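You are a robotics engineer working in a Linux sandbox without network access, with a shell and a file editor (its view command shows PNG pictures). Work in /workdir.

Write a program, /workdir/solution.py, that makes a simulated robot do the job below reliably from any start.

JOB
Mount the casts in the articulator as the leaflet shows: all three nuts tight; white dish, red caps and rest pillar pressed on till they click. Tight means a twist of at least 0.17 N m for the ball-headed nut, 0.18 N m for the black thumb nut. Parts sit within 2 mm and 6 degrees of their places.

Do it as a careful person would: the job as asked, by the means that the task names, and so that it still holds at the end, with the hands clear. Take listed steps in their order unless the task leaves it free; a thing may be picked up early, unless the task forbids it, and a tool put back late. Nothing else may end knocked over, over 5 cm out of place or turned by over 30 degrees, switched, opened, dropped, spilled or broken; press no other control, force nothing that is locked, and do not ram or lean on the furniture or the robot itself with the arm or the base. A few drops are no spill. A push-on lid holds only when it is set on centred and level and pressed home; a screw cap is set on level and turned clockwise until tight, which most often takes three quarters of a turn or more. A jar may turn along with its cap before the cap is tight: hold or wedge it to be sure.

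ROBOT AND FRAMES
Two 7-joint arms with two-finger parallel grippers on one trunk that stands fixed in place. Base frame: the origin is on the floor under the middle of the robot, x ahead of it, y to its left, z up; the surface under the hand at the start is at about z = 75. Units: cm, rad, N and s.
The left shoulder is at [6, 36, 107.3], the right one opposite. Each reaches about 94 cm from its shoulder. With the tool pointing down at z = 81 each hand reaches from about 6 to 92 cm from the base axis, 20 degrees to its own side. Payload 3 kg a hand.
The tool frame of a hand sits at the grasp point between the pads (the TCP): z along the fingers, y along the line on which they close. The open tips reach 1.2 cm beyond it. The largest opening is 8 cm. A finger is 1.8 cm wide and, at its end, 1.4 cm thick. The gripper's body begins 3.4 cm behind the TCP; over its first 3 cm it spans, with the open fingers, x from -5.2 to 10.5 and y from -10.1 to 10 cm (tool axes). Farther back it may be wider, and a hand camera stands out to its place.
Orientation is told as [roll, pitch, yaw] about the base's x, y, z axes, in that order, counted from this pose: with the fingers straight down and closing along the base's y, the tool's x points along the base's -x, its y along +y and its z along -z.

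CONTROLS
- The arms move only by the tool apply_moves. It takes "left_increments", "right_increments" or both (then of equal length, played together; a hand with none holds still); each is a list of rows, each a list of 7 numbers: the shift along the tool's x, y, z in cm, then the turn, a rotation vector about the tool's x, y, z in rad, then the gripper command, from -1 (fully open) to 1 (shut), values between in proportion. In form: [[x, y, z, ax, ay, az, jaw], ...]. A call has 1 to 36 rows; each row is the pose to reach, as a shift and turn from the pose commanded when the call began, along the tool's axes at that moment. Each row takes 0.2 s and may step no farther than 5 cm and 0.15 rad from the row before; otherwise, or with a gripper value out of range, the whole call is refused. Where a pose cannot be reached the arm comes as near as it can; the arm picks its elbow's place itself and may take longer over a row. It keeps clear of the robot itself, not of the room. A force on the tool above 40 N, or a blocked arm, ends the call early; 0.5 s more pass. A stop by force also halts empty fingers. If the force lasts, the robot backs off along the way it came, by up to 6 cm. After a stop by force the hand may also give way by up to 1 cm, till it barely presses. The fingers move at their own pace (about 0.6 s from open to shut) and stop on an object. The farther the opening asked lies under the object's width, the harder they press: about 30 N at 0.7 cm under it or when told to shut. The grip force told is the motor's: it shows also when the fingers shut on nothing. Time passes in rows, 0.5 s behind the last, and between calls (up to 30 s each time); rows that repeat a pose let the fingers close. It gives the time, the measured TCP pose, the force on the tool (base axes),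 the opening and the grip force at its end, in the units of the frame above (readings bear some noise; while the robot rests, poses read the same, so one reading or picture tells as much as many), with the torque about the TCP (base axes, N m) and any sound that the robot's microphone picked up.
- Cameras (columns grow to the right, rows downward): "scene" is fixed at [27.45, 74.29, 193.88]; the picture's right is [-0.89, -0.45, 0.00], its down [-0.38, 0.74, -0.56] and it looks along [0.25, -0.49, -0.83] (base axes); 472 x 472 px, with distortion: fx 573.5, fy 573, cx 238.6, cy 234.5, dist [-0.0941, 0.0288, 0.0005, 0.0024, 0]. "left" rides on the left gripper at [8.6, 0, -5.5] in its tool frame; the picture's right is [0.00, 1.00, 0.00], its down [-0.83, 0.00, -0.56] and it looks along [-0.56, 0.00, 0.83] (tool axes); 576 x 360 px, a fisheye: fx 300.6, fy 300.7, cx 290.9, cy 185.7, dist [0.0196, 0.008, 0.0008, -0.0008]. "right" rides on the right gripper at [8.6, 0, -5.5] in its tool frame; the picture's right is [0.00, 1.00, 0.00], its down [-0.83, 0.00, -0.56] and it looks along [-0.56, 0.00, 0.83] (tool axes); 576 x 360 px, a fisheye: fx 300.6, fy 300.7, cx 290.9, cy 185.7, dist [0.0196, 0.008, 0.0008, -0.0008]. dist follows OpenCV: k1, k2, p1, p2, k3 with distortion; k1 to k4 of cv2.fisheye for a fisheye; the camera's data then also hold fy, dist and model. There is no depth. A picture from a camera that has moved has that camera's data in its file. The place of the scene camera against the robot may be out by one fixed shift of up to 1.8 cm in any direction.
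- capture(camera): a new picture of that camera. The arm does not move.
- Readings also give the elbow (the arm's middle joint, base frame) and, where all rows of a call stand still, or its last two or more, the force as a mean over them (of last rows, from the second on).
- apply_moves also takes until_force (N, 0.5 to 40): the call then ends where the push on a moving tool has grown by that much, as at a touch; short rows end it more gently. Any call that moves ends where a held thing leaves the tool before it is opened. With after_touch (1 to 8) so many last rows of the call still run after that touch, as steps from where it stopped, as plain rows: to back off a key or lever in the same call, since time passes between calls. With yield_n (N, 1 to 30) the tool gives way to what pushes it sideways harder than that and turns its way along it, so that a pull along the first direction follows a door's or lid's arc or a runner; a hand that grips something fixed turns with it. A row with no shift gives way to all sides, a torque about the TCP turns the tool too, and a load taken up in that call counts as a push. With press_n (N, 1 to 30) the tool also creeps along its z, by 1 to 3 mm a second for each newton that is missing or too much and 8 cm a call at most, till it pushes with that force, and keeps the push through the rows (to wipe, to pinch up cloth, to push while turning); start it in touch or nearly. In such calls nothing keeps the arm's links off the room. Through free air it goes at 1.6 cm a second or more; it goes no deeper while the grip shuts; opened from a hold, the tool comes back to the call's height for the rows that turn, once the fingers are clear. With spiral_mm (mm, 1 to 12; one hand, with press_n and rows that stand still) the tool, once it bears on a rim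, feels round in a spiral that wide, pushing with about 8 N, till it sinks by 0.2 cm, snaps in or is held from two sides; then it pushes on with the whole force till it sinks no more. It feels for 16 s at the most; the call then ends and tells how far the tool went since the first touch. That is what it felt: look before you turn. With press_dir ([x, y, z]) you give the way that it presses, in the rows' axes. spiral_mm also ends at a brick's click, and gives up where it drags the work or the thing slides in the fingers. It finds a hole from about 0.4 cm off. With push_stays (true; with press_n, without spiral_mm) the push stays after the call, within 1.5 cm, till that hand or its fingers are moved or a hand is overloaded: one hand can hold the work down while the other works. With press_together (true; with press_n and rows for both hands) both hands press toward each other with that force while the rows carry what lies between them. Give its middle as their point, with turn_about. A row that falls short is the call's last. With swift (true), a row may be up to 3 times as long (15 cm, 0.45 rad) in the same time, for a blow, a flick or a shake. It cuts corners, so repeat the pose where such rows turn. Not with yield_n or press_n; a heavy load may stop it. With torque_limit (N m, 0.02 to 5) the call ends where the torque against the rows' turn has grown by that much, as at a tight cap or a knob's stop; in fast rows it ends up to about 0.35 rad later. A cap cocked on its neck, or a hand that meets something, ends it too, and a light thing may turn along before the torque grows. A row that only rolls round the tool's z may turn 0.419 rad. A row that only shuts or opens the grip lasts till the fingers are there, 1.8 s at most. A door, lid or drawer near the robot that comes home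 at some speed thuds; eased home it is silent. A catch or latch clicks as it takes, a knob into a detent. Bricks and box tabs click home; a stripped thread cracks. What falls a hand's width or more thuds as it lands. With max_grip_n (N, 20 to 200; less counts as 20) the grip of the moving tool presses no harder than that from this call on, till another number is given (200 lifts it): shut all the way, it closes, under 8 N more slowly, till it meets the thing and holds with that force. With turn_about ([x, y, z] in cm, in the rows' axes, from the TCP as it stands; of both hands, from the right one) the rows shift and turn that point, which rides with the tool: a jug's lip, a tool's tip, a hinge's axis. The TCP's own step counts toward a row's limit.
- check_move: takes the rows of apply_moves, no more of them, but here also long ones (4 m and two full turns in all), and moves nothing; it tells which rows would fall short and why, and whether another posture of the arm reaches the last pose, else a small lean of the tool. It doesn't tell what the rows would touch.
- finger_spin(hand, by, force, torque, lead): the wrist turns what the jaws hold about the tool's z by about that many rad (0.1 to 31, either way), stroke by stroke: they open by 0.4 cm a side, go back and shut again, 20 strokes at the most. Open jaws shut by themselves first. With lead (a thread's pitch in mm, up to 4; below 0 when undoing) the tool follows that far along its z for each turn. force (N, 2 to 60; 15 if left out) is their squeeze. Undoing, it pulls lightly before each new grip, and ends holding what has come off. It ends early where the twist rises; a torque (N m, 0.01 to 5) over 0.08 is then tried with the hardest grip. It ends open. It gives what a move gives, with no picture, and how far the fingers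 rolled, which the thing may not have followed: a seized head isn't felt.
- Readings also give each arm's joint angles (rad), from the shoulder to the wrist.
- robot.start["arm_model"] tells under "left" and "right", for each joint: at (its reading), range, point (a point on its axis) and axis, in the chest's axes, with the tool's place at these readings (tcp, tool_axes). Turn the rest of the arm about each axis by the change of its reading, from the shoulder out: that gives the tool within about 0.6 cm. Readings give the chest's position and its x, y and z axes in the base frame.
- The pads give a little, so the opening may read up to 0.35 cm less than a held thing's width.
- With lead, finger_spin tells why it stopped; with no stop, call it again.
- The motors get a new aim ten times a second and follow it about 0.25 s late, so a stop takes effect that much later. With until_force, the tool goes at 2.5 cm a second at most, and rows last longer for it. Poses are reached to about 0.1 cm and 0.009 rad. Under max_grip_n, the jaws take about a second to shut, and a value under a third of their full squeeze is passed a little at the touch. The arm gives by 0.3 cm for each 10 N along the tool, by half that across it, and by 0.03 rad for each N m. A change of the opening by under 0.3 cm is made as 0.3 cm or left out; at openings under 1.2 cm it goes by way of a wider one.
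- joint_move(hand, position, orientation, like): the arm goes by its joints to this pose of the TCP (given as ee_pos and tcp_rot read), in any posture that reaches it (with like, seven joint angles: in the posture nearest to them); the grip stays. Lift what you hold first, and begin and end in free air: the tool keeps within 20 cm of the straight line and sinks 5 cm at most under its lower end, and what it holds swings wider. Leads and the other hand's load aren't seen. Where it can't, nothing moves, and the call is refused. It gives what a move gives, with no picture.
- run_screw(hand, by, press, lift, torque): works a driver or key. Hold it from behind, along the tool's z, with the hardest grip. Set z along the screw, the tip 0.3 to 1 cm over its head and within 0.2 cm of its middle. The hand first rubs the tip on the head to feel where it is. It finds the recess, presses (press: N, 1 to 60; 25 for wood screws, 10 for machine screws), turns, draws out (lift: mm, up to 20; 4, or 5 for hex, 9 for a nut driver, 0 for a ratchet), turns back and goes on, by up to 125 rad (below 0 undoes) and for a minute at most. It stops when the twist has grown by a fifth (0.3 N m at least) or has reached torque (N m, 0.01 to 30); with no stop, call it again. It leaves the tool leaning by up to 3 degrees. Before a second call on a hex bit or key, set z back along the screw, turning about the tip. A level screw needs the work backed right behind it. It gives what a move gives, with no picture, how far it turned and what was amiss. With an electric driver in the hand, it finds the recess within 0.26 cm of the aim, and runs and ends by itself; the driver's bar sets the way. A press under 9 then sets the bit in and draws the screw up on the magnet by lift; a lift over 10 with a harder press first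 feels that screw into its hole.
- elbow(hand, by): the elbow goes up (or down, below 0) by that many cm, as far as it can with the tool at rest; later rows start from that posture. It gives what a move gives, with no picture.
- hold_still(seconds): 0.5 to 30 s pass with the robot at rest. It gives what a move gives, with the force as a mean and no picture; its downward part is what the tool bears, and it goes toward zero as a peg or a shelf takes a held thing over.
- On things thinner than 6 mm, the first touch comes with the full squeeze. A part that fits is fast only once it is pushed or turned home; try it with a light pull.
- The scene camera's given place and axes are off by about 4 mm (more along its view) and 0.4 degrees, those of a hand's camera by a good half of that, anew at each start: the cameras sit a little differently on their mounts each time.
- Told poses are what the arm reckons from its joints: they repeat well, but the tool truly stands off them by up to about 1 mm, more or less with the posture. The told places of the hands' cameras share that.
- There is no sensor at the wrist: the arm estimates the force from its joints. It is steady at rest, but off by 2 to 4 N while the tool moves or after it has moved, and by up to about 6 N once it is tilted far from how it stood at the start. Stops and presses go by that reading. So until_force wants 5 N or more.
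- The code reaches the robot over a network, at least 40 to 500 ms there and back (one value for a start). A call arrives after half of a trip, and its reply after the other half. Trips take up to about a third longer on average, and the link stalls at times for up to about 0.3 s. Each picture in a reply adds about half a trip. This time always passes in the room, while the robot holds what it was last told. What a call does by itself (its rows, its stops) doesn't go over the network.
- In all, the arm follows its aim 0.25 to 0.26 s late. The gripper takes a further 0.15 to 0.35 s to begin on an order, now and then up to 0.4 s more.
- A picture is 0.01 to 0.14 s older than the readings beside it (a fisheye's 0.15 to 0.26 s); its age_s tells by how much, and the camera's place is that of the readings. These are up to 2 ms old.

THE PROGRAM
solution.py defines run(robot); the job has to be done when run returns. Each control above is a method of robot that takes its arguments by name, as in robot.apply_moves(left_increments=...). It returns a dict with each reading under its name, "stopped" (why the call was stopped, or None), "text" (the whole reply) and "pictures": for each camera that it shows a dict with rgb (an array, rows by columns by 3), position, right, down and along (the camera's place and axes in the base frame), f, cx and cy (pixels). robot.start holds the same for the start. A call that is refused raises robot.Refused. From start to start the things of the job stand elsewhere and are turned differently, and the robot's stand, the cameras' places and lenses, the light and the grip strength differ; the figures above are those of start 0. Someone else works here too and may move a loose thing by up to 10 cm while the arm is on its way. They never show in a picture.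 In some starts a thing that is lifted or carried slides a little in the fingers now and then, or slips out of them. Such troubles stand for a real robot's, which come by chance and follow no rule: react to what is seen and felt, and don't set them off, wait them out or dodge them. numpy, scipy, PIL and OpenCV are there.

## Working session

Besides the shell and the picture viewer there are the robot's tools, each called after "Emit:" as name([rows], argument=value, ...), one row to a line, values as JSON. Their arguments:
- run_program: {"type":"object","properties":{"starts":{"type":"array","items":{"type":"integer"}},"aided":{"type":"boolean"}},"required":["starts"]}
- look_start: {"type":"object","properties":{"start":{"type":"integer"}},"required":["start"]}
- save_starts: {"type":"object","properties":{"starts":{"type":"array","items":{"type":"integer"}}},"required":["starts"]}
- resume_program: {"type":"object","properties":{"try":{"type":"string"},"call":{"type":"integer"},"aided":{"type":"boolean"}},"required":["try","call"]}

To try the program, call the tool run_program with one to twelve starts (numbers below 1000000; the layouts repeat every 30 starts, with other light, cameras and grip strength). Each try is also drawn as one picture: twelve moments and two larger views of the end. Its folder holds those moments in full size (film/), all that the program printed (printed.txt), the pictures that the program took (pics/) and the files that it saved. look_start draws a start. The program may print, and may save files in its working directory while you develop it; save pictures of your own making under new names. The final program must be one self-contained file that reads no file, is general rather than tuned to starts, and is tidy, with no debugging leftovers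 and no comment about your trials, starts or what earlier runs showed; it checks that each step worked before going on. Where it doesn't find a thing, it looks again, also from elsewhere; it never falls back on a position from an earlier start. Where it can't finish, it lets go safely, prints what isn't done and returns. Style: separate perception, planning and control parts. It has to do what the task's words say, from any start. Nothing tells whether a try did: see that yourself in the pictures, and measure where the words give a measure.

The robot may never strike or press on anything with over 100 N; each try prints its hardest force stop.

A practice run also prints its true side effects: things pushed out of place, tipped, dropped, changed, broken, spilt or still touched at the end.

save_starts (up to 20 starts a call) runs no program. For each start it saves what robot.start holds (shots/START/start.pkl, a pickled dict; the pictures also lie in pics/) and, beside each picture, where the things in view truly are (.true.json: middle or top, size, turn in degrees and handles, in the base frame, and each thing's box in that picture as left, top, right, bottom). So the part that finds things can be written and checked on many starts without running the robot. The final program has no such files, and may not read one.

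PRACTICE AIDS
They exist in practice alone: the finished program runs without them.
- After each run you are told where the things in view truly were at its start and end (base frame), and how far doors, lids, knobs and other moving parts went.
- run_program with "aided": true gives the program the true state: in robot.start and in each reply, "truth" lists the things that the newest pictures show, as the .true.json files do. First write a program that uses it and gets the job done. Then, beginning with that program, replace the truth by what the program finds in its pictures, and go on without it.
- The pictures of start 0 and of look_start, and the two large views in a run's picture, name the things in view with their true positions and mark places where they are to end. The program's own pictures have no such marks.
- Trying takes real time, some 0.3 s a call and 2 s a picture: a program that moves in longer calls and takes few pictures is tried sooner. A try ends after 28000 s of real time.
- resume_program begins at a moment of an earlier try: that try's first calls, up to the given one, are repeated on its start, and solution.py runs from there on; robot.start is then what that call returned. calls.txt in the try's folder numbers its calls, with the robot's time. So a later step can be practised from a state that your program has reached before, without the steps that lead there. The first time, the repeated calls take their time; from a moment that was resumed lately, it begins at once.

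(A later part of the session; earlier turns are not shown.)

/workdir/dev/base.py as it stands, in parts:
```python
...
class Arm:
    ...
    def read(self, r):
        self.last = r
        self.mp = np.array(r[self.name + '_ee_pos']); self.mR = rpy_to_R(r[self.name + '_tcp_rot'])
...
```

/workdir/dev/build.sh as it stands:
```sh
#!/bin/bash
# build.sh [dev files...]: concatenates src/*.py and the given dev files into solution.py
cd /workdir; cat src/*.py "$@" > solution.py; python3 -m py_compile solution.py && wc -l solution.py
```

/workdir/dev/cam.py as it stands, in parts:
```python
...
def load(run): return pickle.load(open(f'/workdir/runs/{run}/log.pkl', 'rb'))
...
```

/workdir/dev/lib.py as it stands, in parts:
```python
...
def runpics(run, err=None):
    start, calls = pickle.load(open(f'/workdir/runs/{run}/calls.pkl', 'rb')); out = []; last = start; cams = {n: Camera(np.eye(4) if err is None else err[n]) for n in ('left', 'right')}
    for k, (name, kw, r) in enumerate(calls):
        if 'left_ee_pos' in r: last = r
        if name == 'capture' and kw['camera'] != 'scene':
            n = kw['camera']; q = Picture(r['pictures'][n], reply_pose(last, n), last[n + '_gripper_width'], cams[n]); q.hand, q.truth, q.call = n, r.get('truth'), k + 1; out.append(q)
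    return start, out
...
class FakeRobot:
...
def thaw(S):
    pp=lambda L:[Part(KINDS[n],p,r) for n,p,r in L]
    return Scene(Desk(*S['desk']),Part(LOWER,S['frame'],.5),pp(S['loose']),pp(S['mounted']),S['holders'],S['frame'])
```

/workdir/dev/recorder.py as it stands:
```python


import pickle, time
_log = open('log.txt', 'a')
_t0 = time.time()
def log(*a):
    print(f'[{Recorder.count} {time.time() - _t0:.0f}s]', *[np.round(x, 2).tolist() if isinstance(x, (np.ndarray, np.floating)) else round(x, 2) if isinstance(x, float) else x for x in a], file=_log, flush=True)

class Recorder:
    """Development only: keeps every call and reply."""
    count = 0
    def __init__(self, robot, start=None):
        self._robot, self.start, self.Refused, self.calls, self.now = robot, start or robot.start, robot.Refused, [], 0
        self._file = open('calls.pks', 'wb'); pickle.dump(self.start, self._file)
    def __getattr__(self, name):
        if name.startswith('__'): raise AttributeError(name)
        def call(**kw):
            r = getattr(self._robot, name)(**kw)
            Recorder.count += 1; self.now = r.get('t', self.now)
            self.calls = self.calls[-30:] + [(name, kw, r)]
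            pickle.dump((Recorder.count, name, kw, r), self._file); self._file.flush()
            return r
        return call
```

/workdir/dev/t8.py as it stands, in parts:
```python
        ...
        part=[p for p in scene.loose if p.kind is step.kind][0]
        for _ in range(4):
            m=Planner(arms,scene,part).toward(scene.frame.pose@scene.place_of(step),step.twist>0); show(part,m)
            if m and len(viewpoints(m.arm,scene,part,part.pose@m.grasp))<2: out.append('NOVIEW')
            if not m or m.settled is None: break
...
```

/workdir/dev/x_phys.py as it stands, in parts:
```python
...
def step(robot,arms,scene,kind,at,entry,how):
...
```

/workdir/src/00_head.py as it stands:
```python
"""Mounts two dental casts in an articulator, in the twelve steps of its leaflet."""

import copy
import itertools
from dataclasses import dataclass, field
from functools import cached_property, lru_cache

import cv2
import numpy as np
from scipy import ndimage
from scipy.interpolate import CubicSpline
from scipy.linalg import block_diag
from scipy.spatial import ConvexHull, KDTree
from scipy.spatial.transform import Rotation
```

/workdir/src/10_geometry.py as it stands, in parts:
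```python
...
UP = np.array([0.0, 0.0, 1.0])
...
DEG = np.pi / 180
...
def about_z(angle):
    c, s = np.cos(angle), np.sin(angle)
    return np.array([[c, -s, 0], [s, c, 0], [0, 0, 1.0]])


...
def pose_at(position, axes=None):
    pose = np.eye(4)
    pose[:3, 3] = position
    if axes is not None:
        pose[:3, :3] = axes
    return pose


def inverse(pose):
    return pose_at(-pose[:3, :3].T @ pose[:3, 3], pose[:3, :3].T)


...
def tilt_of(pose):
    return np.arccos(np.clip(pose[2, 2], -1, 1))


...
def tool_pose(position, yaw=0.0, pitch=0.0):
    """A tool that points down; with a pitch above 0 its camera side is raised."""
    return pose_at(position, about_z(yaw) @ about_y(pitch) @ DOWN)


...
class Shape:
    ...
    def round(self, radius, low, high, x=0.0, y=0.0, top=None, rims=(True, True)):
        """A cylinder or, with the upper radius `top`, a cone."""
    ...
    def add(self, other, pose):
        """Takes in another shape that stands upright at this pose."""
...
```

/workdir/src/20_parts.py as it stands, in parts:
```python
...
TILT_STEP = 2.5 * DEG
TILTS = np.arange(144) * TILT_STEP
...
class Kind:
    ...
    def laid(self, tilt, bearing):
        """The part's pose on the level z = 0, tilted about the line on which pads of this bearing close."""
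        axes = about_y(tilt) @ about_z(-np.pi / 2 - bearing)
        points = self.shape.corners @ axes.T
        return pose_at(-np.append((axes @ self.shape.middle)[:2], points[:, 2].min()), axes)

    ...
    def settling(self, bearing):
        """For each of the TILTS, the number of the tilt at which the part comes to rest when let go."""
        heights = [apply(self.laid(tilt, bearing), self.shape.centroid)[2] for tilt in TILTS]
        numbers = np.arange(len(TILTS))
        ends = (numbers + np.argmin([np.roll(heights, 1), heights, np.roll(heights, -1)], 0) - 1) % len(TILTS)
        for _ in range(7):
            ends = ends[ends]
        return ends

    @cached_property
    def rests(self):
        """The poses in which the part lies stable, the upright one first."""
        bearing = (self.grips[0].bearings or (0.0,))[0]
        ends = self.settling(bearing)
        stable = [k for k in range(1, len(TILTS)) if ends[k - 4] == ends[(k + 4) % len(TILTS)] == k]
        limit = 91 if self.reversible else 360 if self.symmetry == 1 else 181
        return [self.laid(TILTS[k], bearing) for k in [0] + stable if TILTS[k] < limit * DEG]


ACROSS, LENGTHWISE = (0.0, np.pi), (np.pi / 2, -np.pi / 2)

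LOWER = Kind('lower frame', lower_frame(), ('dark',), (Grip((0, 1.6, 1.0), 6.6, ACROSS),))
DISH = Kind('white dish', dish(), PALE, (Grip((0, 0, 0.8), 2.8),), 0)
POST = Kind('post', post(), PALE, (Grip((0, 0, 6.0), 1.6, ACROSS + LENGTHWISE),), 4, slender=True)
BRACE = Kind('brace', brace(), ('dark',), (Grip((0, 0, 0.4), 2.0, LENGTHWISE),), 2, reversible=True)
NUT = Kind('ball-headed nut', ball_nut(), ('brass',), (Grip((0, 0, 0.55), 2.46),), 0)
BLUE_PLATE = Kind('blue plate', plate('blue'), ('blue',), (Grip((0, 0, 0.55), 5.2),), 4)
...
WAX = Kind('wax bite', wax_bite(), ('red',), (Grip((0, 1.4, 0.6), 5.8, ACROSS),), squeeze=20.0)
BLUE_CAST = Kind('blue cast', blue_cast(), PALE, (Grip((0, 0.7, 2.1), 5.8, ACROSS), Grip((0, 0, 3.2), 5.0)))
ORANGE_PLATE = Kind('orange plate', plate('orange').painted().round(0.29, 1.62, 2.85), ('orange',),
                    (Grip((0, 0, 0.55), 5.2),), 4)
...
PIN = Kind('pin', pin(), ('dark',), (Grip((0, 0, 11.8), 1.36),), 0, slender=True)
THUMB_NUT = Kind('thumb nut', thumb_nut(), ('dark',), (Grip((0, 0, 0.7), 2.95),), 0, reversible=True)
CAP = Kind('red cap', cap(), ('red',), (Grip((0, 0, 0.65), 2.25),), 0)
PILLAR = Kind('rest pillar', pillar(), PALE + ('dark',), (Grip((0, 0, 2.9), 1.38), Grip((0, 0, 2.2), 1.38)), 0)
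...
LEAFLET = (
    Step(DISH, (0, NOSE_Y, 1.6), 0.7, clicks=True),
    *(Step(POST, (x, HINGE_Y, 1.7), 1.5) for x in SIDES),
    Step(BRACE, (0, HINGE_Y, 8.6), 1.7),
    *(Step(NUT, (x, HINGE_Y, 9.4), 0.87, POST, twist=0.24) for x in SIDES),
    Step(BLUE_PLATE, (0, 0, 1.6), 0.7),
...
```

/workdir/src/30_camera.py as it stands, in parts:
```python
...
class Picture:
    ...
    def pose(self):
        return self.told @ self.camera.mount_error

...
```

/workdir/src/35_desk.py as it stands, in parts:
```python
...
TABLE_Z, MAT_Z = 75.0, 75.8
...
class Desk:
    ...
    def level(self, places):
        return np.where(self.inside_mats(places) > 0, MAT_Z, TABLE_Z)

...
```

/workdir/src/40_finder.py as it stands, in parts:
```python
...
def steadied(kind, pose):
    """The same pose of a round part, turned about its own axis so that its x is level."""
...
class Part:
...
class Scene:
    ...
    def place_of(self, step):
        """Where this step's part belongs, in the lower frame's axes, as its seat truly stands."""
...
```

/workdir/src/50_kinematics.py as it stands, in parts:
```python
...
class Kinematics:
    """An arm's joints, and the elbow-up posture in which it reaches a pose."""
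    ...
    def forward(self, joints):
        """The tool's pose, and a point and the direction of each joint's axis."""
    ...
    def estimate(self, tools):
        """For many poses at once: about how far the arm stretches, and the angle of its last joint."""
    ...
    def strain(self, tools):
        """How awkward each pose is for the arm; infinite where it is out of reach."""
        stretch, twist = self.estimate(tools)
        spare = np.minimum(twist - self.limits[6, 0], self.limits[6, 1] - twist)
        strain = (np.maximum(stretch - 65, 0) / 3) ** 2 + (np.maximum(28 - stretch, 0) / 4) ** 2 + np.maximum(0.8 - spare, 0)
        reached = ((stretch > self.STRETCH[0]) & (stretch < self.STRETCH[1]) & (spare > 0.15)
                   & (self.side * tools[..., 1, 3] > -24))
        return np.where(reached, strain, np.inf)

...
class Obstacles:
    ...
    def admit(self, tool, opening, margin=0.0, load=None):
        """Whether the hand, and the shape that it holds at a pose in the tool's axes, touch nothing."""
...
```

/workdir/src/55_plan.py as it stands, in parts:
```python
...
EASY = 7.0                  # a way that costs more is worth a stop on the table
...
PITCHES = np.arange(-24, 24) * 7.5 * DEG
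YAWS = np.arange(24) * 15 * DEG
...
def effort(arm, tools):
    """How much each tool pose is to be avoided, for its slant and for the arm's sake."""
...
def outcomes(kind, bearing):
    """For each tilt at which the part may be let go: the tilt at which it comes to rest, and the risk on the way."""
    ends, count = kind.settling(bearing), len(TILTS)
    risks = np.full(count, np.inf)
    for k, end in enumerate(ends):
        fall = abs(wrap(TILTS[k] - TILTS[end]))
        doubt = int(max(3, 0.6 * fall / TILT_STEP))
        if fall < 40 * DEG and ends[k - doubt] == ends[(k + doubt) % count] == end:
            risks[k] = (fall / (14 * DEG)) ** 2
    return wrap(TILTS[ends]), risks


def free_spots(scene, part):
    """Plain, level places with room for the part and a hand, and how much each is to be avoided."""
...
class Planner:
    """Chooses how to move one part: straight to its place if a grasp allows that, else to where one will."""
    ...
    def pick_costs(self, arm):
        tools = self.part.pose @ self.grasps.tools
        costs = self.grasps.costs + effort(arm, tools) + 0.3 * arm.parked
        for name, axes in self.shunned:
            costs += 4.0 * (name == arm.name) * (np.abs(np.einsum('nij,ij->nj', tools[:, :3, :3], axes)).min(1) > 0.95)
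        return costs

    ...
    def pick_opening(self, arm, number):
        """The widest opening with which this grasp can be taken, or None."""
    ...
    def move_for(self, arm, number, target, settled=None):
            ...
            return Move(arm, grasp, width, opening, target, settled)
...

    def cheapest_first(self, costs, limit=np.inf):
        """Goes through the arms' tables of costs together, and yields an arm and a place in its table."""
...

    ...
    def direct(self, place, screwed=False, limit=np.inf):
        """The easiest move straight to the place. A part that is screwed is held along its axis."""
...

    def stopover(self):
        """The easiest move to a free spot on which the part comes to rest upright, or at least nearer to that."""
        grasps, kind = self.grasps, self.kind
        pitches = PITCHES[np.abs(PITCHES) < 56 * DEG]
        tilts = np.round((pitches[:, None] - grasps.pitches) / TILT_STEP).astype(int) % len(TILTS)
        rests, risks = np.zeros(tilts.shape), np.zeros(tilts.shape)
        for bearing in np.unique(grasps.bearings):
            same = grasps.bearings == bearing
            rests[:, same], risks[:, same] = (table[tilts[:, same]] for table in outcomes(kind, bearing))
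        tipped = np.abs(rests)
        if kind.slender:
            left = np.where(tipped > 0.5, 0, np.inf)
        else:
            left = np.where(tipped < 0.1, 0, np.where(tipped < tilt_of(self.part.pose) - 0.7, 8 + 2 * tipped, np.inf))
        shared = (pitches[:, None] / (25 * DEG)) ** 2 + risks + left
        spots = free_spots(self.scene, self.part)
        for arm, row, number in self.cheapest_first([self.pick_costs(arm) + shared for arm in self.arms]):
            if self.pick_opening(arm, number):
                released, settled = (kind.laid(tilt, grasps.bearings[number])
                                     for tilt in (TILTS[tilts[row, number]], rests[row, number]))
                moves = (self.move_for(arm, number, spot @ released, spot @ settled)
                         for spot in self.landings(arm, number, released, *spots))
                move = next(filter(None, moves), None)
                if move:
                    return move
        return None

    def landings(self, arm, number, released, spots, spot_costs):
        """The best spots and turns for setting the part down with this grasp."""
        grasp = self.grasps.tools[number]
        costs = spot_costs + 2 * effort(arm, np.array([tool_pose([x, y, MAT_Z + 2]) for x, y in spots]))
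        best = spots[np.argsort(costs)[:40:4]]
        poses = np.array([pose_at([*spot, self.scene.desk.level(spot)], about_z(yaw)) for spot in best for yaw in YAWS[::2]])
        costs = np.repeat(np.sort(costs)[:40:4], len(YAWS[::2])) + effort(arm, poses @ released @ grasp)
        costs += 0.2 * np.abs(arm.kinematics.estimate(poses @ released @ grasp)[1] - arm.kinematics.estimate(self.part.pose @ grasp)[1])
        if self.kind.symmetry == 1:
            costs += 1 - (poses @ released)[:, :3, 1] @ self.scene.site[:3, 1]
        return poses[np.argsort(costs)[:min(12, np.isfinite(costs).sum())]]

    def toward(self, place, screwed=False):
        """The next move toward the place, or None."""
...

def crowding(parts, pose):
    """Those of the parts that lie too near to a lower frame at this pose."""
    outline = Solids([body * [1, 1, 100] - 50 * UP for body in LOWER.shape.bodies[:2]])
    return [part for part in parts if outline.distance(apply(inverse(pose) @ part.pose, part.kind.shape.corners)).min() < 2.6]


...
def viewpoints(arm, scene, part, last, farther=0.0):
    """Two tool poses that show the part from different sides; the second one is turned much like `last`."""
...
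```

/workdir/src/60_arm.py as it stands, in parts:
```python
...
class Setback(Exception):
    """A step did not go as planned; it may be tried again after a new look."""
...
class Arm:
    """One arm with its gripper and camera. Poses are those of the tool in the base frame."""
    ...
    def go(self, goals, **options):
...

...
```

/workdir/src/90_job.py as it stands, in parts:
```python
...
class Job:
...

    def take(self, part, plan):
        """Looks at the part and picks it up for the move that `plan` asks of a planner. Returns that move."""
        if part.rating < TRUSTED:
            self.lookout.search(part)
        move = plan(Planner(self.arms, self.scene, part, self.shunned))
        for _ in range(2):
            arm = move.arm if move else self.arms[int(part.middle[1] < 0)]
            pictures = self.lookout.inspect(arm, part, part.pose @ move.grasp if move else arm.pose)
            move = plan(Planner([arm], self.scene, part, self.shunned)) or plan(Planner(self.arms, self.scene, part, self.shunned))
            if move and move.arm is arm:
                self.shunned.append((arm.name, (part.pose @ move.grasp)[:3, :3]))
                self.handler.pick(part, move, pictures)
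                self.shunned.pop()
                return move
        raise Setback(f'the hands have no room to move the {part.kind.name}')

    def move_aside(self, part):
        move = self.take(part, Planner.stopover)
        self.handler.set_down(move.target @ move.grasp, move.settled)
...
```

```bash
cd /workdir; python3 - <<'E'
p='src/20_parts.py'; s=open(p).read()
old=s[s.index("        for _ in range(7):\n            ends = ends[ends]"):s.index("ACROSS, LENGTHWISE =")]
new='''        for _ in range(7):
            ends = ends[ends]
        firm = (np.roll(ends, 4) == numbers) & (np.roll(ends, -4) == numbers)
        return np.where(firm[ends] | (ends == 0), ends, -1)

    @cached_property
    def rests(self):
        """The poses in which the part lies stable, the upright one first."""
        bearing = (self.grips[0].bearings or (0.0,))[0]
        limit = 91 if self.reversible else 360 if self.symmetry == 1 else 181
        return [self.laid(TILTS[k], bearing) for k in np.unique(self.settling(bearing)) if k >= 0 and TILTS[k] < limit * DEG]


'''
s=s.replace(old,new).replace('''the number of the tilt at which the part comes to rest when let go."""''','''the number of the tilt at which the part comes to rest when let go; -1 if in doubt."""''')
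open(p,'w').write(s)

p='src/55_plan.py'; s=open(p).read()
s=s.replace('''        if fall < 40 * DEG and ends[k - doubt] == ends[(k + doubt) % count] == end:
            risks[k] = (fall / (14 * DEG)) ** 2''','''        if end >= 0 and fall < 40 * DEG and ends[k - doubt] == ends[(k + doubt) % count] == end:
            risks[k] = (fall / (8 * DEG)) ** 2''')
old=s[s.index("    def stopover(self):"):s.index("def crowding(")]
new='''    def stopover(self):
        """The easiest move to a free spot on which the part comes to rest upright, or from which it can be turned upright."""
        grasps, kind = self.grasps, self.kind
        pitches = PITCHES[np.abs(PITCHES) < 56 * DEG]
        tilts = np.round((pitches[:, None] - grasps.pitches) / TILT_STEP).astype(int) % len(TILTS)
        rests, risks = np.zeros(tilts.shape), np.zeros(tilts.shape)
        for bearing in np.unique(grasps.bearings):
            same = grasps.bearings == bearing
            rests[:, same], risks[:, same] = (table[tilts[:, same]] for table in outcomes(kind, bearing))
        tipped = np.abs(rests)
        left = np.where(tipped > 0.5, 0, np.inf) if kind.slender else np.where(tipped < 0.1, 0, 4 + 7 * tipped)
        shared = (pitches[:, None] / (25 * DEG)) ** 2 + risks + left
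        spots, hopeless = free_spots(self.scene, self.part), set()
        for arm, row, number in self.cheapest_first([self.pick_costs(arm) + shared for arm in self.arms]):
            sort = (arm.name, row, tilts[row, number], grasps.costs[number])
            if sort not in hopeless and self.pick_opening(arm, number):
                released, settled = (kind.laid(tilt, grasps.bearings[number])
                                     for tilt in (TILTS[tilts[row, number]], rests[row, number]))
                moves = (self.move_for(arm, number, spot @ released, spot @ settled)
                         for spot in self.landings(arm, number, released, settled, *spots))
                move = next(filter(None, moves), None)
                if move:
                    return move
                hopeless.add(sort)
        return None

    def landings(self, arm, number, released, settled, spots, spot_costs):
        """The best spots and turns for setting the part down with this grasp."""
        grasp, yaws = self.grasps.tools[number], YAWS[::2]
        costs = spot_costs + 2 * effort(arm, np.array([tool_pose([x, y, MAT_Z + 2]) for x, y in spots]))
        best = np.argsort(costs)[:60:4]
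        poses = np.array([pose_at([*spot, self.scene.desk.level(spot)], about_z(yaw)) for spot in spots[best] for yaw in yaws])
        tools = poses @ released @ grasp
        twisting = arm.kinematics.estimate(tools)[1] - arm.kinematics.estimate(self.part.pose @ grasp)[1]
        costs = np.repeat(costs[best], len(yaws)) + effort(arm, tools) + 0.2 * np.abs(twisting)
        if self.kind.symmetry == 1:
            costs += 1 - (poses @ settled)[:, :3, 1] @ self.scene.site[:3, 1]
        if abs(settled[2, 2]) < 0.9 and not self.kind.slender:
            righting = poses @ tool_pose(1.6 * UP, np.arctan2(settled[1, 2], settled[0, 2]), 45 * DEG)
            costs += effort(arm, righting) + [4.0 * (not self.obstacles.admit(tool, 3.0, 0.3)) for tool in righting]
        return poses[np.argsort(costs)[:min(12, np.isfinite(costs).sum())]]

    def toward(self, place, screwed, stops):
        """The next move toward the place, after so many stops on the way; or None."""
        limit = np.inf if self.kind.slender else EASY * (1 + 0.3 * stops)
        return self.direct(place, screwed, limit) or self.stopover() or self.direct(place, screwed)


def part_that_blocks(arms, scene, part, plan):
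    """A loose part without which the plan for this part would succeed, or None."""
    for other in sorted(scene.loose, key=lambda other: np.linalg.norm(other.middle - part.middle))[:4]:
        without = replace(scene, loose=[each for each in scene.loose if each is not other])
        if other is not part and not other.in_holder and plan(Planner(arms, without, part)):
            return other
    return None


'''
s=s.replace(old,new)
open(p,'w').write(s)
p='src/00_head.py'; s=open(p).read(); open(p,'w').write(s.replace('dataclass, field','dataclass, field, replace'))
p='src/90_job.py'; s=open(p).read()
s=s.replace('''        raise Setback(f'the hands have no room to move the {part.kind.name}')

    def move_aside(self, part):
        move = self.take(part, Planner.stopover)''','''        blocker = part_that_blocks(self.arms, self.scene, part, plan) if clearing else None
        if blocker:
            self.move_aside(blocker, clearing=False)
        raise Setback(f'the hands had no room to move the {part.kind.name}')

    def move_aside(self, part, clearing=True):
        move = self.take(part, Planner.stopover, clearing)''').replace("def take(self, part, plan):","def take(self, part, plan, clearing=True):")
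s=s.replace('''        for _ in range(4):
            scene.site = scene.frame.pose
            move = self.take(part, lambda planner: planner.toward(scene.frame.pose @ scene.place_of(step), step.twist > 0))''','''        for stops in range(6):
            scene.site = scene.frame.pose
            move = self.take(part, lambda planner: planner.toward(scene.frame.pose @ scene.place_of(step), step.twist > 0, stops))''')
open(p,'w').write(s)
p='dev/t8.py'; s=open(p).read(); open(p,'w').write(s.replace("for _ in range(4):","for stops in range(6):").replace("step.twist>0)","step.twist>0,stops)"))
E
cd dev; time (python3 t8.py 008_start30 008_start31 008_start32 > /tmp/a.txt 2>&1 & python3 t8.py 008_start33 008_start34 008_start35 >/tmp/b.txt 2>&1; wait); cat /tmp/a.txt /tmp/b.txt | sed 's/| post.*| thumb/ ... thumb/'
```

```text
008_start30 site [72.81 3.63 75.08 y-85.2 t0.0] [62.05 1.00 75.00 y-85.2 t0.0] 0.1
    wax bi r 3/0 STOP t3>0>0@75,-26 | lower  l 7/8 | white  r 0/0  ... thumb  r 0/0 | red cap NONE | red ca r 27/30 STOP t173>180>180@78,-23 | red ca r 0/0 STOP t180>180>180@78,-23 | red ca r 0/0 STOP t180>180>180@78,-23 | red ca r 0/0 STOP t180>180>180@78,-23 | red ca r 0/0 STOP t180>180>180@78,-23 | red ca r 0/0 STOP t180>180>180@78,-23 | rest p r 0/0 STOP t90>90>90@69,-31 | rest p r 45/38 STOP t90>8>0@68,-29 | rest p r 0/0
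008_start31 site [52.33 -11.91 75.08 y-81.4 t0.1] [52.33 -11.91 75.08 y-81.4 t0.1] 0.1
    white  l 4/0  ... thumb  r 0/0 | red ca r 7/8 | red ca r 15/15 | rest p r 33/23 STOP t87>98>90@41,-30 | rest p r 45/38 STOP t90>8>0@41,-33 | rest p r 0/0
008_start32 site [67.86 7.63 75.00 y-78.5 t0.0] [59.85 4.00 75.00 y-78.5 t0.0] 0.1
    rest p r 0/0 STOP t90>90>90@51,-20 | lower  l 0/0 | white  l 0/0  ... thumb  l 0/0 | red ca r 6/0 | red ca r 0/0 | rest p l 45/38 STOP t90>8>0@49,-19 | rest p r 0/0
008_start33 site [64.73 8.51 75.21 y-80.0 t0.0] [61.85 2.00 75.00 y-80.0 t0.0] 0.5
    rest p l 41/38 STOP t86>8>0@51,-14 3s | lower  l 0/0 | white  r 0/0  ... thumb  r 0/0 | red ca l 0/0 | red ca l 15/15 | rest p l 0/0
008_start34 site [77.46 7.59 75.01 y-91.7 t0.1] [61.05 9.00 75.00 y-90.0 t0.0] 0.2
    orange l 3/0 STOP t3>0>0@60,37 | rest p r 6/0 STOP t96>90>90@60,-13 | lower  l 15/15 | white  l 0/0  ... thumb  r 26/0 | red ca l 5/0 | red ca r 5/0 | rest p l 45/38 STOP t90>8>0@58,-12 | rest p l 0/0
008_start35 site [56.24 1.13 75.09 y-103.3 t0.0] [56.24 1.13 75.09 y-103.3 t0.0] 0.1
    white  r 12/7  ... thumb  r 0/0 | red ca r 0/0 | red ca r 0/0 | rest p r 30/52 STOP t90>8>0@46,-30 | rest p r 0/0
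real	0m14.302s
user	0m26.324s
sys	0m0.386s
```

```bash
cd /workdir; sed -i "s/(Grip((0, 0, 0.65), 2.25),), 0)/tuple(Grip((0, 0, z), 2.25) for z in (0.65, 0.9, 0.35)), 0)/; s/PALE, (Grip((0, 0, 0.8), 2.8),), 0)/PALE, tuple(Grip((0, 0, z), 2.8) for z in (0.8, 1.05, 0.4)), 0)/; s/('brass',), (Grip((0, 0, 0.55), 2.46),), 0)/('brass',), (Grip((0, 0, 0.55), 2.46), Grip((0, 0, 0.8), 2.46)), 0)/; s/('dark',), (Grip((0, 0, 0.7), 2.95),), 0, reversible=True)/('dark',), (Grip((0, 0, 0.7), 2.95), Grip((0, 0, 0.95), 2.95)), 0, reversible=True)/" src/20_parts.py; cd dev; cat > t9.py <<'E'
from lib import *
import time
run='008_start35'
st,P=runpics(run); arms=[Arm(FakeRobot(st),n) for n in('left','right')]
for kind,r,place,yaw in ((CAP,2,(50,-22),0),(CAP,2,(88,-22),1),(NUT,2,(50,-22),0),(NUT,2,(50,22),3),(NUT,2,(86,-22),2),(NUT,0,(30,-36),2),(CAP,0,(27,-32),2),(DISH,2,(50,-22),0),(THUMB_NUT,1,(50,-22),0),(POST,1,(50,-22),0),(PIN,1,(50,-22),0),(ORANGE_PLATE,1,(50,-22),0),(WAX,0,(34,39),2),(BLUE_CAST,0,(35,36),1)):
    scene=thaw(pickle.load(open(f'/tmp/scene_{run}.pkl','rb'))); scene.desk.front=23
    part=Part(kind,pose_at([*place,scene.desk.level(np.array(place))],about_z(yaw))@kind.rests[r],.5); scene.loose=[part]
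    n=[k for k,s in enumerate(LEAFLET) if s.kind is kind][0]; step=LEAFLET[n]; scene.mounted=[Part(s.kind,pose_at(s.place)) for s in LEAFLET[:n]]; out=[]; t0=time.time()
    for stops in range(5):
        m=Planner(arms,scene,part).toward(scene.frame.pose@scene.place_of(step),step.twist>0,stops)
        if not m: out.append('NONE'); break
        a,b=part.pose@m.grasp,m.target@m.grasp
        out.append(f"{m.arm.name[0]} {np.arccos(-a[2,2])/DEG*np.sign(a[2,0]):.0f}/{np.arccos(-b[2,2])/DEG*np.sign(b[2,0]):.0f} pad{inverse(m.grasp)[:3,3].round(1).tolist() if 0 else ''}"+('' if m.settled is None else f' t{tilt_of(part.pose)/DEG:.0f}>{tilt_of(m.target)/DEG:.0f}>{tilt_of(m.settled)/DEG:.0f}@{m.target[0,3]:.0f},{m.target[1,3]:.0f}')+(' NOVIEW' if len(viewpoints(m.arm,scene,part,a))<2 else ''))
        if m.settled is None: break
        part.pose=steadied(kind,m.settled)
    print(kind.name,place,' | '.join(out),f'{time.time()-t0:.0f}s')
E
python3 t9.py
```

```text
red cap (50, -22) r -30/52 pad t180>98>90@48,-16 | r -30/52 pad t90>8>0@45,-15 | l 0/0 pad 3s
red cap (88, -22) r 45/38 pad t180>172>180@56,-27 | r 52/-30 pad t180>98>90@56,-28 | r 45/-30 pad t90>15>0@56,-28 | r 0/0 pad 4s
ball-headed nut (50, -22) r 10/-15 pad t115>90>90@46,-17 | r 45/-30 pad t90>15>0@47,-17 | l 0/0 pad 3s
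ball-headed nut (50, 22) r 10/-15 pad t115>90>90@51,20 | r 45/-30 pad t90>15>0@50,20 | l 0/0 pad 2s
ball-headed nut (86, -22) NONE 0s
ball-headed nut (30, -36) r 23/23 pad t0>0>0@40,-19 | l 0/0 pad 0s
red cap (27, -32) r 23/23 pad 0s
white dish (50, -22) l 45/-38 pad t180>98>90@49,-15 | l 52/-30 pad t90>8>0@48,-15 | r 0/0 pad 2s
thumb nut (50, -22) r 52/-30 pad t90>8>0@48,-16 | l 0/0 pad 1s
post (50, -22) r 45/-45 pad 0s
pin (50, -22) r 50/-37 pad 0s
orange plate (50, -22) r nan/-0 pad t142>142>142@42,-17 | r nan/nan pad t142>142>142@42,-17 | l nan/nan pad t142>142>142@42,-17 | l nan/-0 pad t142>142>142@42,-17 | l nan/-0 pad t142>142>142@42,-17 1s
wax bite (34, 39) NONE 0s
blue cast (35, 36) l 8/8 pad 0s/workdir/dev/t9.py:13: RuntimeWarning: invalid value encountered in arccos
  out.append(f"{m.arm.name[0]} {np.arccos(-a[2,2])/DEG*np.sign(a[2,0]):.0f}/{np.arccos(-b[2,2])/DEG*np.sign(b[2,0]):.0f} pad{inverse(m.grasp)[:3,3].round(1).tolist() if 0 else ''}"+('' if m.settled is None else f' t{tilt_of(part.pose)/DEG:.0f}>{tilt_of(m.target)/DEG:.0f}>{tilt_of(m.settled)/DEG:.0f}@{m.target[0,3]:.0f},{m.target[1,3]:.0f}')+(' NOVIEW' if len(viewpoints(m.arm,scene,part,a))<2 else ''))
```

```bash
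cd /workdir/dev; cat > t7.py <<'E'
from lib import *
st,P=runpics('008_start35'); k=Kinematics(st,'left')
for q4 in (2.9,2.95,3.0,3.037):
    t,piv,d=k.forward(np.array([0,0.2,0,q4,0,0.3,0.])); print(q4,np.linalg.norm(piv[5]-k.shoulder).round(2), k.estimate(t))
E
python3 t7.py; cd ..; dev/build.sh dev/recorder.py dev/hooks.py
```

```text
2.9 25.72 (np.float64(25.69410427070647), np.float64(9.538404060815964e-06))
2.95 24.09 (np.float64(24.069753925323393), np.float64(5.2063747904007585e-06))
3.0 22.46 (np.float64(22.439693473404613), np.float64(6.074990177573625e-07))
3.037 21.25 (np.float64(21.231635101305187), np.float64(-3.025360692632262e-06))
2422 solution.py
```

```bash
cd /workdir; sed -i 's/reached = ((stretch > self.STRETCH\[0\]) &/reached = ((stretch > self.STRETCH[0] - 3) \&/' src/50_kinematics.py; grep -n "reached = " src/50_kinematics.py; dev/build.sh dev/recorder.py dev/hooks.py
```

```text
50:        reached = ((stretch > self.STRETCH[0] - 3) & (stretch < self.STRETCH[1]) & (spare > 0.15)
2422 solution.py
```

Emit:
run_program(starts=[22,24,1,26], aided=true)

```text
start 22: the program ran to its end; ended at 1422 s after 563 calls; force stops 1, the hardest at 43 N; side effects: none; picture: runs/012_start22/film.png
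truly, at the start (base frame, cm): lower articulator frame middle [54.2, 3.5, 76.5], turned -93.0 degrees; square post middle [60.8, 36.6, 80.2], turned -89.0 degrees; square post middle [60.9, 30.1, 80.2], turned -89.0 degrees; cross brace middle [61.0, 22.1, 77.0], turned -89.0 degrees; blue mounting plate middle [54.5, 48.3, 75.8], turned 87.0 degrees; yellow mounted cast middle [51.2, 27.4, 77.6], turned -89.0 degrees; red wax bite middle [35.5, 33.1, 76.3], turned 171.0 degrees; blue mounted cast middle [36.5, 11.2, 77.5], turned -31.0 degrees; orange mounting plate middle [50.2, 20.0, 77.2], turned -15.0 degrees; upper articulator frame middle [45.0, -15.6, 76.8], turned 113.0 degrees; incisal pin middle [61.0, -35.4, 82.1], turned -93.0 degrees; ball-headed nut middle [31.7, -5.2, 76.4], turned 83.0 degrees; ball-headed nut middle [82.0, -27.4, 76.4], turned -128.0 degrees; black thumb nut middle [38.3, -39.7, 76.2], turned 57.0 degrees; white incisal dish middle [50.9, -45.5, 75.7], turned 177.0 degrees; red joint cap middle [65.9, -15.0, 76.5], turned -164.0 degrees
truly, at the end (base frame, cm): lower articulator frame middle [59.3, 3.8, 76.5], turned -80.0 degrees; square post middle [65.9, 0.3, 81.0], turned 6.0 degrees; square post middle [64.3, 9.3, 81.0], turned 96.0 degrees; cross brace middle [65.0, 4.8, 84.0], turned -80.0 degrees; blue mounting plate middle [59.5, 3.8, 77.4], turned 100.0 degrees; yellow mounted cast middle [59.3, 3.7, 79.4], turned -82.0 degrees; red wax bite middle [59.0, 3.7, 81.4], turned -83.0 degrees; blue mounted cast middle [59.2, 3.7, 83.7], turned -84.0 degrees; orange mounting plate middle [59.5, 3.8, 86.7], turned 3.0 degrees; upper articulator frame middle [59.2, 3.7, 87.3], turned -80.0 degrees; incisal pin middle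 [53.2, 2.6, 84.1], turned -11.0 degrees; ball-headed nut middle [64.2, 9.3, 85.8], turned -169.0 degrees; ball-headed nut middle [65.9, 0.3, 85.8], turned 7.0 degrees; black thumb nut middle [59.5, 3.8, 87.9], turned 112.0 degrees; white incisal dish middle [53.4, 2.7, 77.3], turned 127.0 degrees; red joint cap middle [64.2, 9.3, 88.0], turned 171.0 degrees
Trying again: the right arm stopped on its way (stopped in row 18 (right hand): the arm was blocked (forearm on something outside); the commanded pose is now the measured one).
Trying again: the right arm stopped on its way (stopped in row 2 (right hand): the arm was blocked (forearm on something outside); the commanded pose is now the measured one).
Trying again: the right arm stopped on its way (stopped in row 3 (right hand): the arm was blocked; the commanded pose is now the measured one).
Trying again: the right arm stopped on its way (stopped in row 3 (right hand): the arm was blocked; the commanded pose is now the measured one).
Trying again: the ball-headed nut does not sit right.
Trying again: the rest pillar is not where it was.
Trying again: the rest pillar is not where it was.
Trying again: the right arm stopped on its way (stopped in row 6 (right hand): the arm was blocked (forearm on something outside); the commanded pose is now the measured one).
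Trying again: the right arm stopped on its way (stopped in row 3 (right hand): the arm was blocked (forearm on something outside); the commanded pose is now the measured one).
Trying again: the right arm stopped on its way (stopped in row 3 (right hand): the arm was blocked; the commanded pose is now the measured one).
Trying again: the right arm stopped on its way (stopped in row 3 (right hand): the arm was blocked (forearm on something outside); the commanded pose is now the measured one).
Trying again: the right arm stopped on its way (stopped in row 3 (right hand): the arm was blocked (forearm on something outside); the commanded pose is now the measured one).
Stopped: the right arm stopped on its way (stopped in row 3 (right hand): the arm was blocked (forearm on something outside); the commanded pose is now the measured one). Not mounted: rest pillar.
The right arm is not parked: the right arm stopped on its way (stopped in row 3 (right hand): the arm was blocked (forearm on something outside); the commanded pose is now the measured one).

start 24: the program ran to its end; ended at 1038 s after 426 calls; force stops 0; side effects: none; picture: runs/012_start24/film.png
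truly, at the start (base frame, cm): lower articulator frame middle [51.8, -2.4, 76.5], turned -87.0 degrees; square post middle [54.7, 34.4, 80.2], turned -86.0 degrees; square post middle [55.1, 27.9, 80.2], turned -86.0 degrees; cross brace middle [55.7, 19.9, 77.0], turned -86.0 degrees; blue mounting plate middle [71.4, 38.4, 75.8], turned 87.0 degrees; yellow mounted cast middle [45.6, 24.7, 77.6], turned -86.0 degrees; red wax bite middle [37.8, 11.9, 76.3], turned 85.0 degrees; blue mounted cast middle [27.7, 11.0, 77.6], turned -90.0 degrees; orange mounting plate middle [37.9, -3.8, 76.4], turned -174.0 degrees; upper articulator frame middle [50.9, -19.7, 77.2], turned 112.0 degrees; incisal pin middle [57.5, -40.5, 82.1], turned -90.0 degrees; ball-headed nut middle [32.3, -33.4, 77.2], turned -145.0 degrees; ball-headed nut middle [41.6, -44.8, 77.2], turned -5.0 degrees; black thumb nut middle [36.6, -12.3, 75.6], turned -37.0 degrees; white incisal dish middle [31.4, 4.5, 75.7], turned -84.0 degrees; red joint cap middle [33.8, -25.3, 76.5], turned -169.0 degrees
truly, at the end (base frame, cm): lower articulator frame middle [51.6, -2.3, 76.5], turned -90.0 degrees; square post middle [56.4, -8.3, 79.3], turned -40.0 degrees; square post middle [50.8, -0.5, 77.6], turned -54.0 degrees; cross brace middle [55.9, -2.2, 78.4], turned -53.0 degrees; blue mounting plate middle [71.4, 38.4, 75.8], turned 87.0 degrees; yellow mounted cast middle [45.6, 24.7, 77.6], turned -86.0 degrees; red wax bite middle [37.8, 11.9, 76.3], turned 85.0 degrees; blue mounted cast middle [27.7, 11.0, 77.6], turned -90.0 degrees; orange mounting plate middle [37.9, -3.8, 76.4], turned -174.0 degrees; upper articulator frame middle [50.9, -19.7, 77.2], turned 112.0 degrees; incisal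 pin middle [57.5, -40.5, 82.1], turned -90.0 degrees; ball-headed nut middle [54.7, 2.4, 77.6], turned -53.0 degrees; ball-headed nut middle [60.0, -4.3, 79.0], turned 133.0 degrees; black thumb nut middle [36.6, -12.3, 75.6], turned -37.0 degrees; white incisal dish middle [45.7, -2.4, 77.3], turned -36.0 degrees; red joint cap middle [33.8, -25.3, 76.5], turned -169.0 degrees
Trying again: the right arm stopped on its way (it fell short).
Trying again: the ball-headed nut sits askew in the fingers.
Trying again: the ball-headed nut is not where it was.
Trying again: the ball-headed nut is not where it was.
Trying again: the ball-headed nut is not where it was.
Trying again: the ball-headed nut is not where it was.
Trying again: the ball-headed nut is not where it was.
Stopped: the ball-headed nut is not where it was. Not mounted: ball-headed nut, blue plate, yellow cast, wax bite, blue cast, orange plate, upper frame, pin, thumb nut, red cap, red cap, rest pillar.

start 1: the program ran to its end; ended at 1109 s after 595 calls; force stops 2, the hardest at 42 N; side effects: none; picture: runs/012_start1/film.png
truly, at the start (base frame, cm): lower articulator frame middle [52.3, -11.8, 76.5], turned -81.0 degrees; square post middle [55.3, 21.2, 80.2], turned -89.0 degrees; square post middle [55.4, 14.7, 80.2], turned -89.0 degrees; cross brace middle [55.4, 6.7, 77.0], turned -89.0 degrees; blue mounting plate middle [74.9, 20.8, 75.8], turned 100.0 degrees; yellow mounted cast middle [45.6, 12.1, 77.6], turned -89.0 degrees; red wax bite middle [32.6, 16.0, 76.3], turned -106.0 degrees; blue mounted cast middle [29.0, -7.9, 77.1], turned 29.0 degrees; orange mounting plate middle [54.1, 31.6, 76.4], turned 93.0 degrees; upper articulator frame middle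 [53.3, -32.3, 77.4], turned -105.0 degrees; incisal pin middle [57.5, -50.5, 82.1], turned -90.0 degrees; ball-headed nut middle [37.1, -48.3, 77.2], turned -1.0 degrees; ball-headed nut middle [39.1, -10.9, 76.4], turned 62.0 degrees; black thumb nut middle [44.1, -63.8, 75.6], turned -80.0 degrees; white incisal dish middle [32.6, -19.9, 75.7], turned -92.0 degrees; red joint cap middle [32.9, -52.0, 76.5], turned 128.0 degrees
truly, at the end (base frame, cm): lower articulator frame middle [52.3, -11.8, 76.5], turned -82.0 degrees; square post middle [58.8, -15.6, 81.0], turned 3.0 degrees; square post middle [57.5, -6.4, 81.0], turned 97.0 degrees; cross brace middle [58.1, -11.0, 84.0], turned -81.0 degrees; blue mounting plate middle [52.6, -11.8, 77.4], turned -172.0 degrees; yellow mounted cast middle [52.4, -11.9, 79.4], turned -82.0 degrees; red wax bite middle [52.1, -11.9, 81.4], turned -81.0 degrees; blue mounted cast middle [52.3, -11.9, 83.7], turned -81.0 degrees; orange mounting plate middle [55.8, -33.6, 77.8], turned -25.0 degrees; upper articulator frame middle [55.9, -33.4, 78.7], turned 157.0 degrees; incisal pin middle [57.6, -27.8, 81.1], turned 126.0 degrees; ball-headed nut middle [58.8, -15.6, 85.8], turned 65.0 degrees; ball-headed nut middle [57.5, -6.4, 86.4], turned 85.0 degrees; black thumb nut middle [55.4, -33.5, 79.6], turned 45.0 degrees; white incisal dish middle [46.4, -12.6, 77.3], turned 23.0 degrees; red joint cap middle [32.3, -52.8, 76.5], turned 125.0 degrees
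Trying again: the left arm stopped on its way (stopped in row 5 (left hand): the held thing left the tool; the commanded pose is now the measured one).
Trying again: the left arm stopped on its way (stopped in row 5 (left hand): the held thing left the tool; the commanded pose is now the measured one).
Trying again: the right arm stopped on its way (stopped in row 11 (right hand): the force on the tool passed its limit at 40 N (the readings are from after the stop); the commanded pose is now the measured one).
Trying again: the right arm stopped on its way (stopped in row 20 (right hand): the held thing left the tool; the commanded pose is now the measured one).
Trying again: the thumb nut did not go into its place.
Trying again: the thumb nut is not where it was.
Trying again: the thumb nut is not where it was.
Trying again: the thumb nut is not where it was.
Trying again: the thumb nut is not where it was.
Stopped: the thumb nut is not where it was. Not mounted: thumb nut, red cap, red cap, rest pillar.

start 26: the program ran to its end; ended at 1370 s after 665 calls; force stops 2, the hardest at 47 N; side effects: none; picture: runs/012_start26/film.png
truly, at the start (base frame, cm): lower articulator frame middle [61.6, 6.7, 76.5], turned -93.0 degrees; square post middle [64.6, 46.6, 80.2], turned -83.0 degrees; square post middle [65.4, 40.2, 80.2], turned -83.0 degrees; cross brace middle [66.3, 32.2, 77.0], turned -83.0 degrees; blue mounting plate middle [65.2, 18.3, 75.8], turned -175.0 degrees; yellow mounted cast middle [56.0, 36.6, 77.6], turned -83.0 degrees; red wax bite middle [46.3, 29.2, 76.3], turned 168.0 degrees; blue mounted cast middle [62.4, 53.1, 77.5], turned -152.0 degrees; orange mounting plate middle [81.6, 34.4, 76.4], turned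 63.0 degrees; upper articulator frame middle [66.2, -16.4, 77.6], turned 8.0 degrees; incisal pin middle [67.7, -28.5, 82.1], turned -87.0 degrees; ball-headed nut middle [50.6, 6.8, 76.4], turned -20.0 degrees; ball-headed nut middle [54.3, -37.9, 76.4], turned 90.0 degrees; black thumb nut middle [39.8, -19.6, 76.4], turned -160.0 degrees; white incisal dish middle [44.0, 5.2, 75.7], turned -179.0 degrees; red joint cap middle [48.8, -33.2, 76.5], turned 12.0 degrees
truly, at the end (base frame, cm): lower articulator frame middle [61.4, 6.9, 76.5], turned -96.0 degrees; square post middle [66.7, 1.7, 81.0], turned -9.0 degrees; square post middle [67.6, 10.9, 81.0], turned -7.0 degrees; cross brace middle [67.1, 6.4, 84.0], turned -96.0 degrees; blue mounting plate middle [61.6, 6.8, 77.4], turned -96.0 degrees; yellow mounted cast middle [61.4, 6.8, 79.4], turned -96.0 degrees; red wax bite middle [61.1, 6.9, 81.4], turned -96.0 degrees; blue mounted cast middle [61.3, 6.8, 83.7], turned -96.0 degrees; orange mounting plate middle [43.8, -12.4, 77.2], turned 9.0 degrees; upper articulator frame middle [43.8, -12.5, 78.2], turned -161.0 degrees; incisal pin middle [42.1, -7.3, 81.2], turned 122.0 degrees; ball-headed nut middle [67.6, 10.9, 86.5], turned -128.0 degrees; ball-headed nut middle [66.7, 1.7, 85.8], turned 127.0 degrees; black thumb nut middle [44.7, -14.4, 78.5], turned -119.0 degrees; white incisal dish middle [55.5, 7.5, 77.3], turned 117.0 degrees; red joint cap middle [48.8, -33.2, 76.5], turned 12.0 degrees
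Trying again: the right arm stopped on its way (stopped in row 23 (right hand): the arm was blocked; the commanded pose is now the measured one).
Trying again: the right arm stopped on its way (stopped in row 19 (right hand): the arm was blocked (forearm on something outside); the commanded pose is now the measured one).
Trying again: the right arm stopped on its way (stopped in row 17 (right hand): the arm was blocked (forearm on something outside); the commanded pose is now the measured one).
Trying again: the right arm stopped on its way (stopped in row 16 (right hand): the arm was blocked (forearm on something outside); the commanded pose is now the measured one).
Trying again: the thumb nut did not go into its place.
Trying again: the thumb nut did not go into its place.
Trying again: the thumb nut did not go into its place.
Trying again: the fingers met something over the thumb nut.
Trying again: the thumb nut did not go into its place.
Trying again: the thumb nut is not where it was.
Trying again: the right arm stopped on its way (stopped in row 11 (right hand): the force on the tool passed its limit at 43 N (the readings are from after the stop); the commanded pose is now the measured one).
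Stopped: the right arm stopped on its way (stopped in row 11 (right hand): the force on the tool passed its limit at 43 N (the readings are from after the stop); the commanded pose is now the measured one). Not mounted: thumb nut, red cap, red cap, rest pillar.
```

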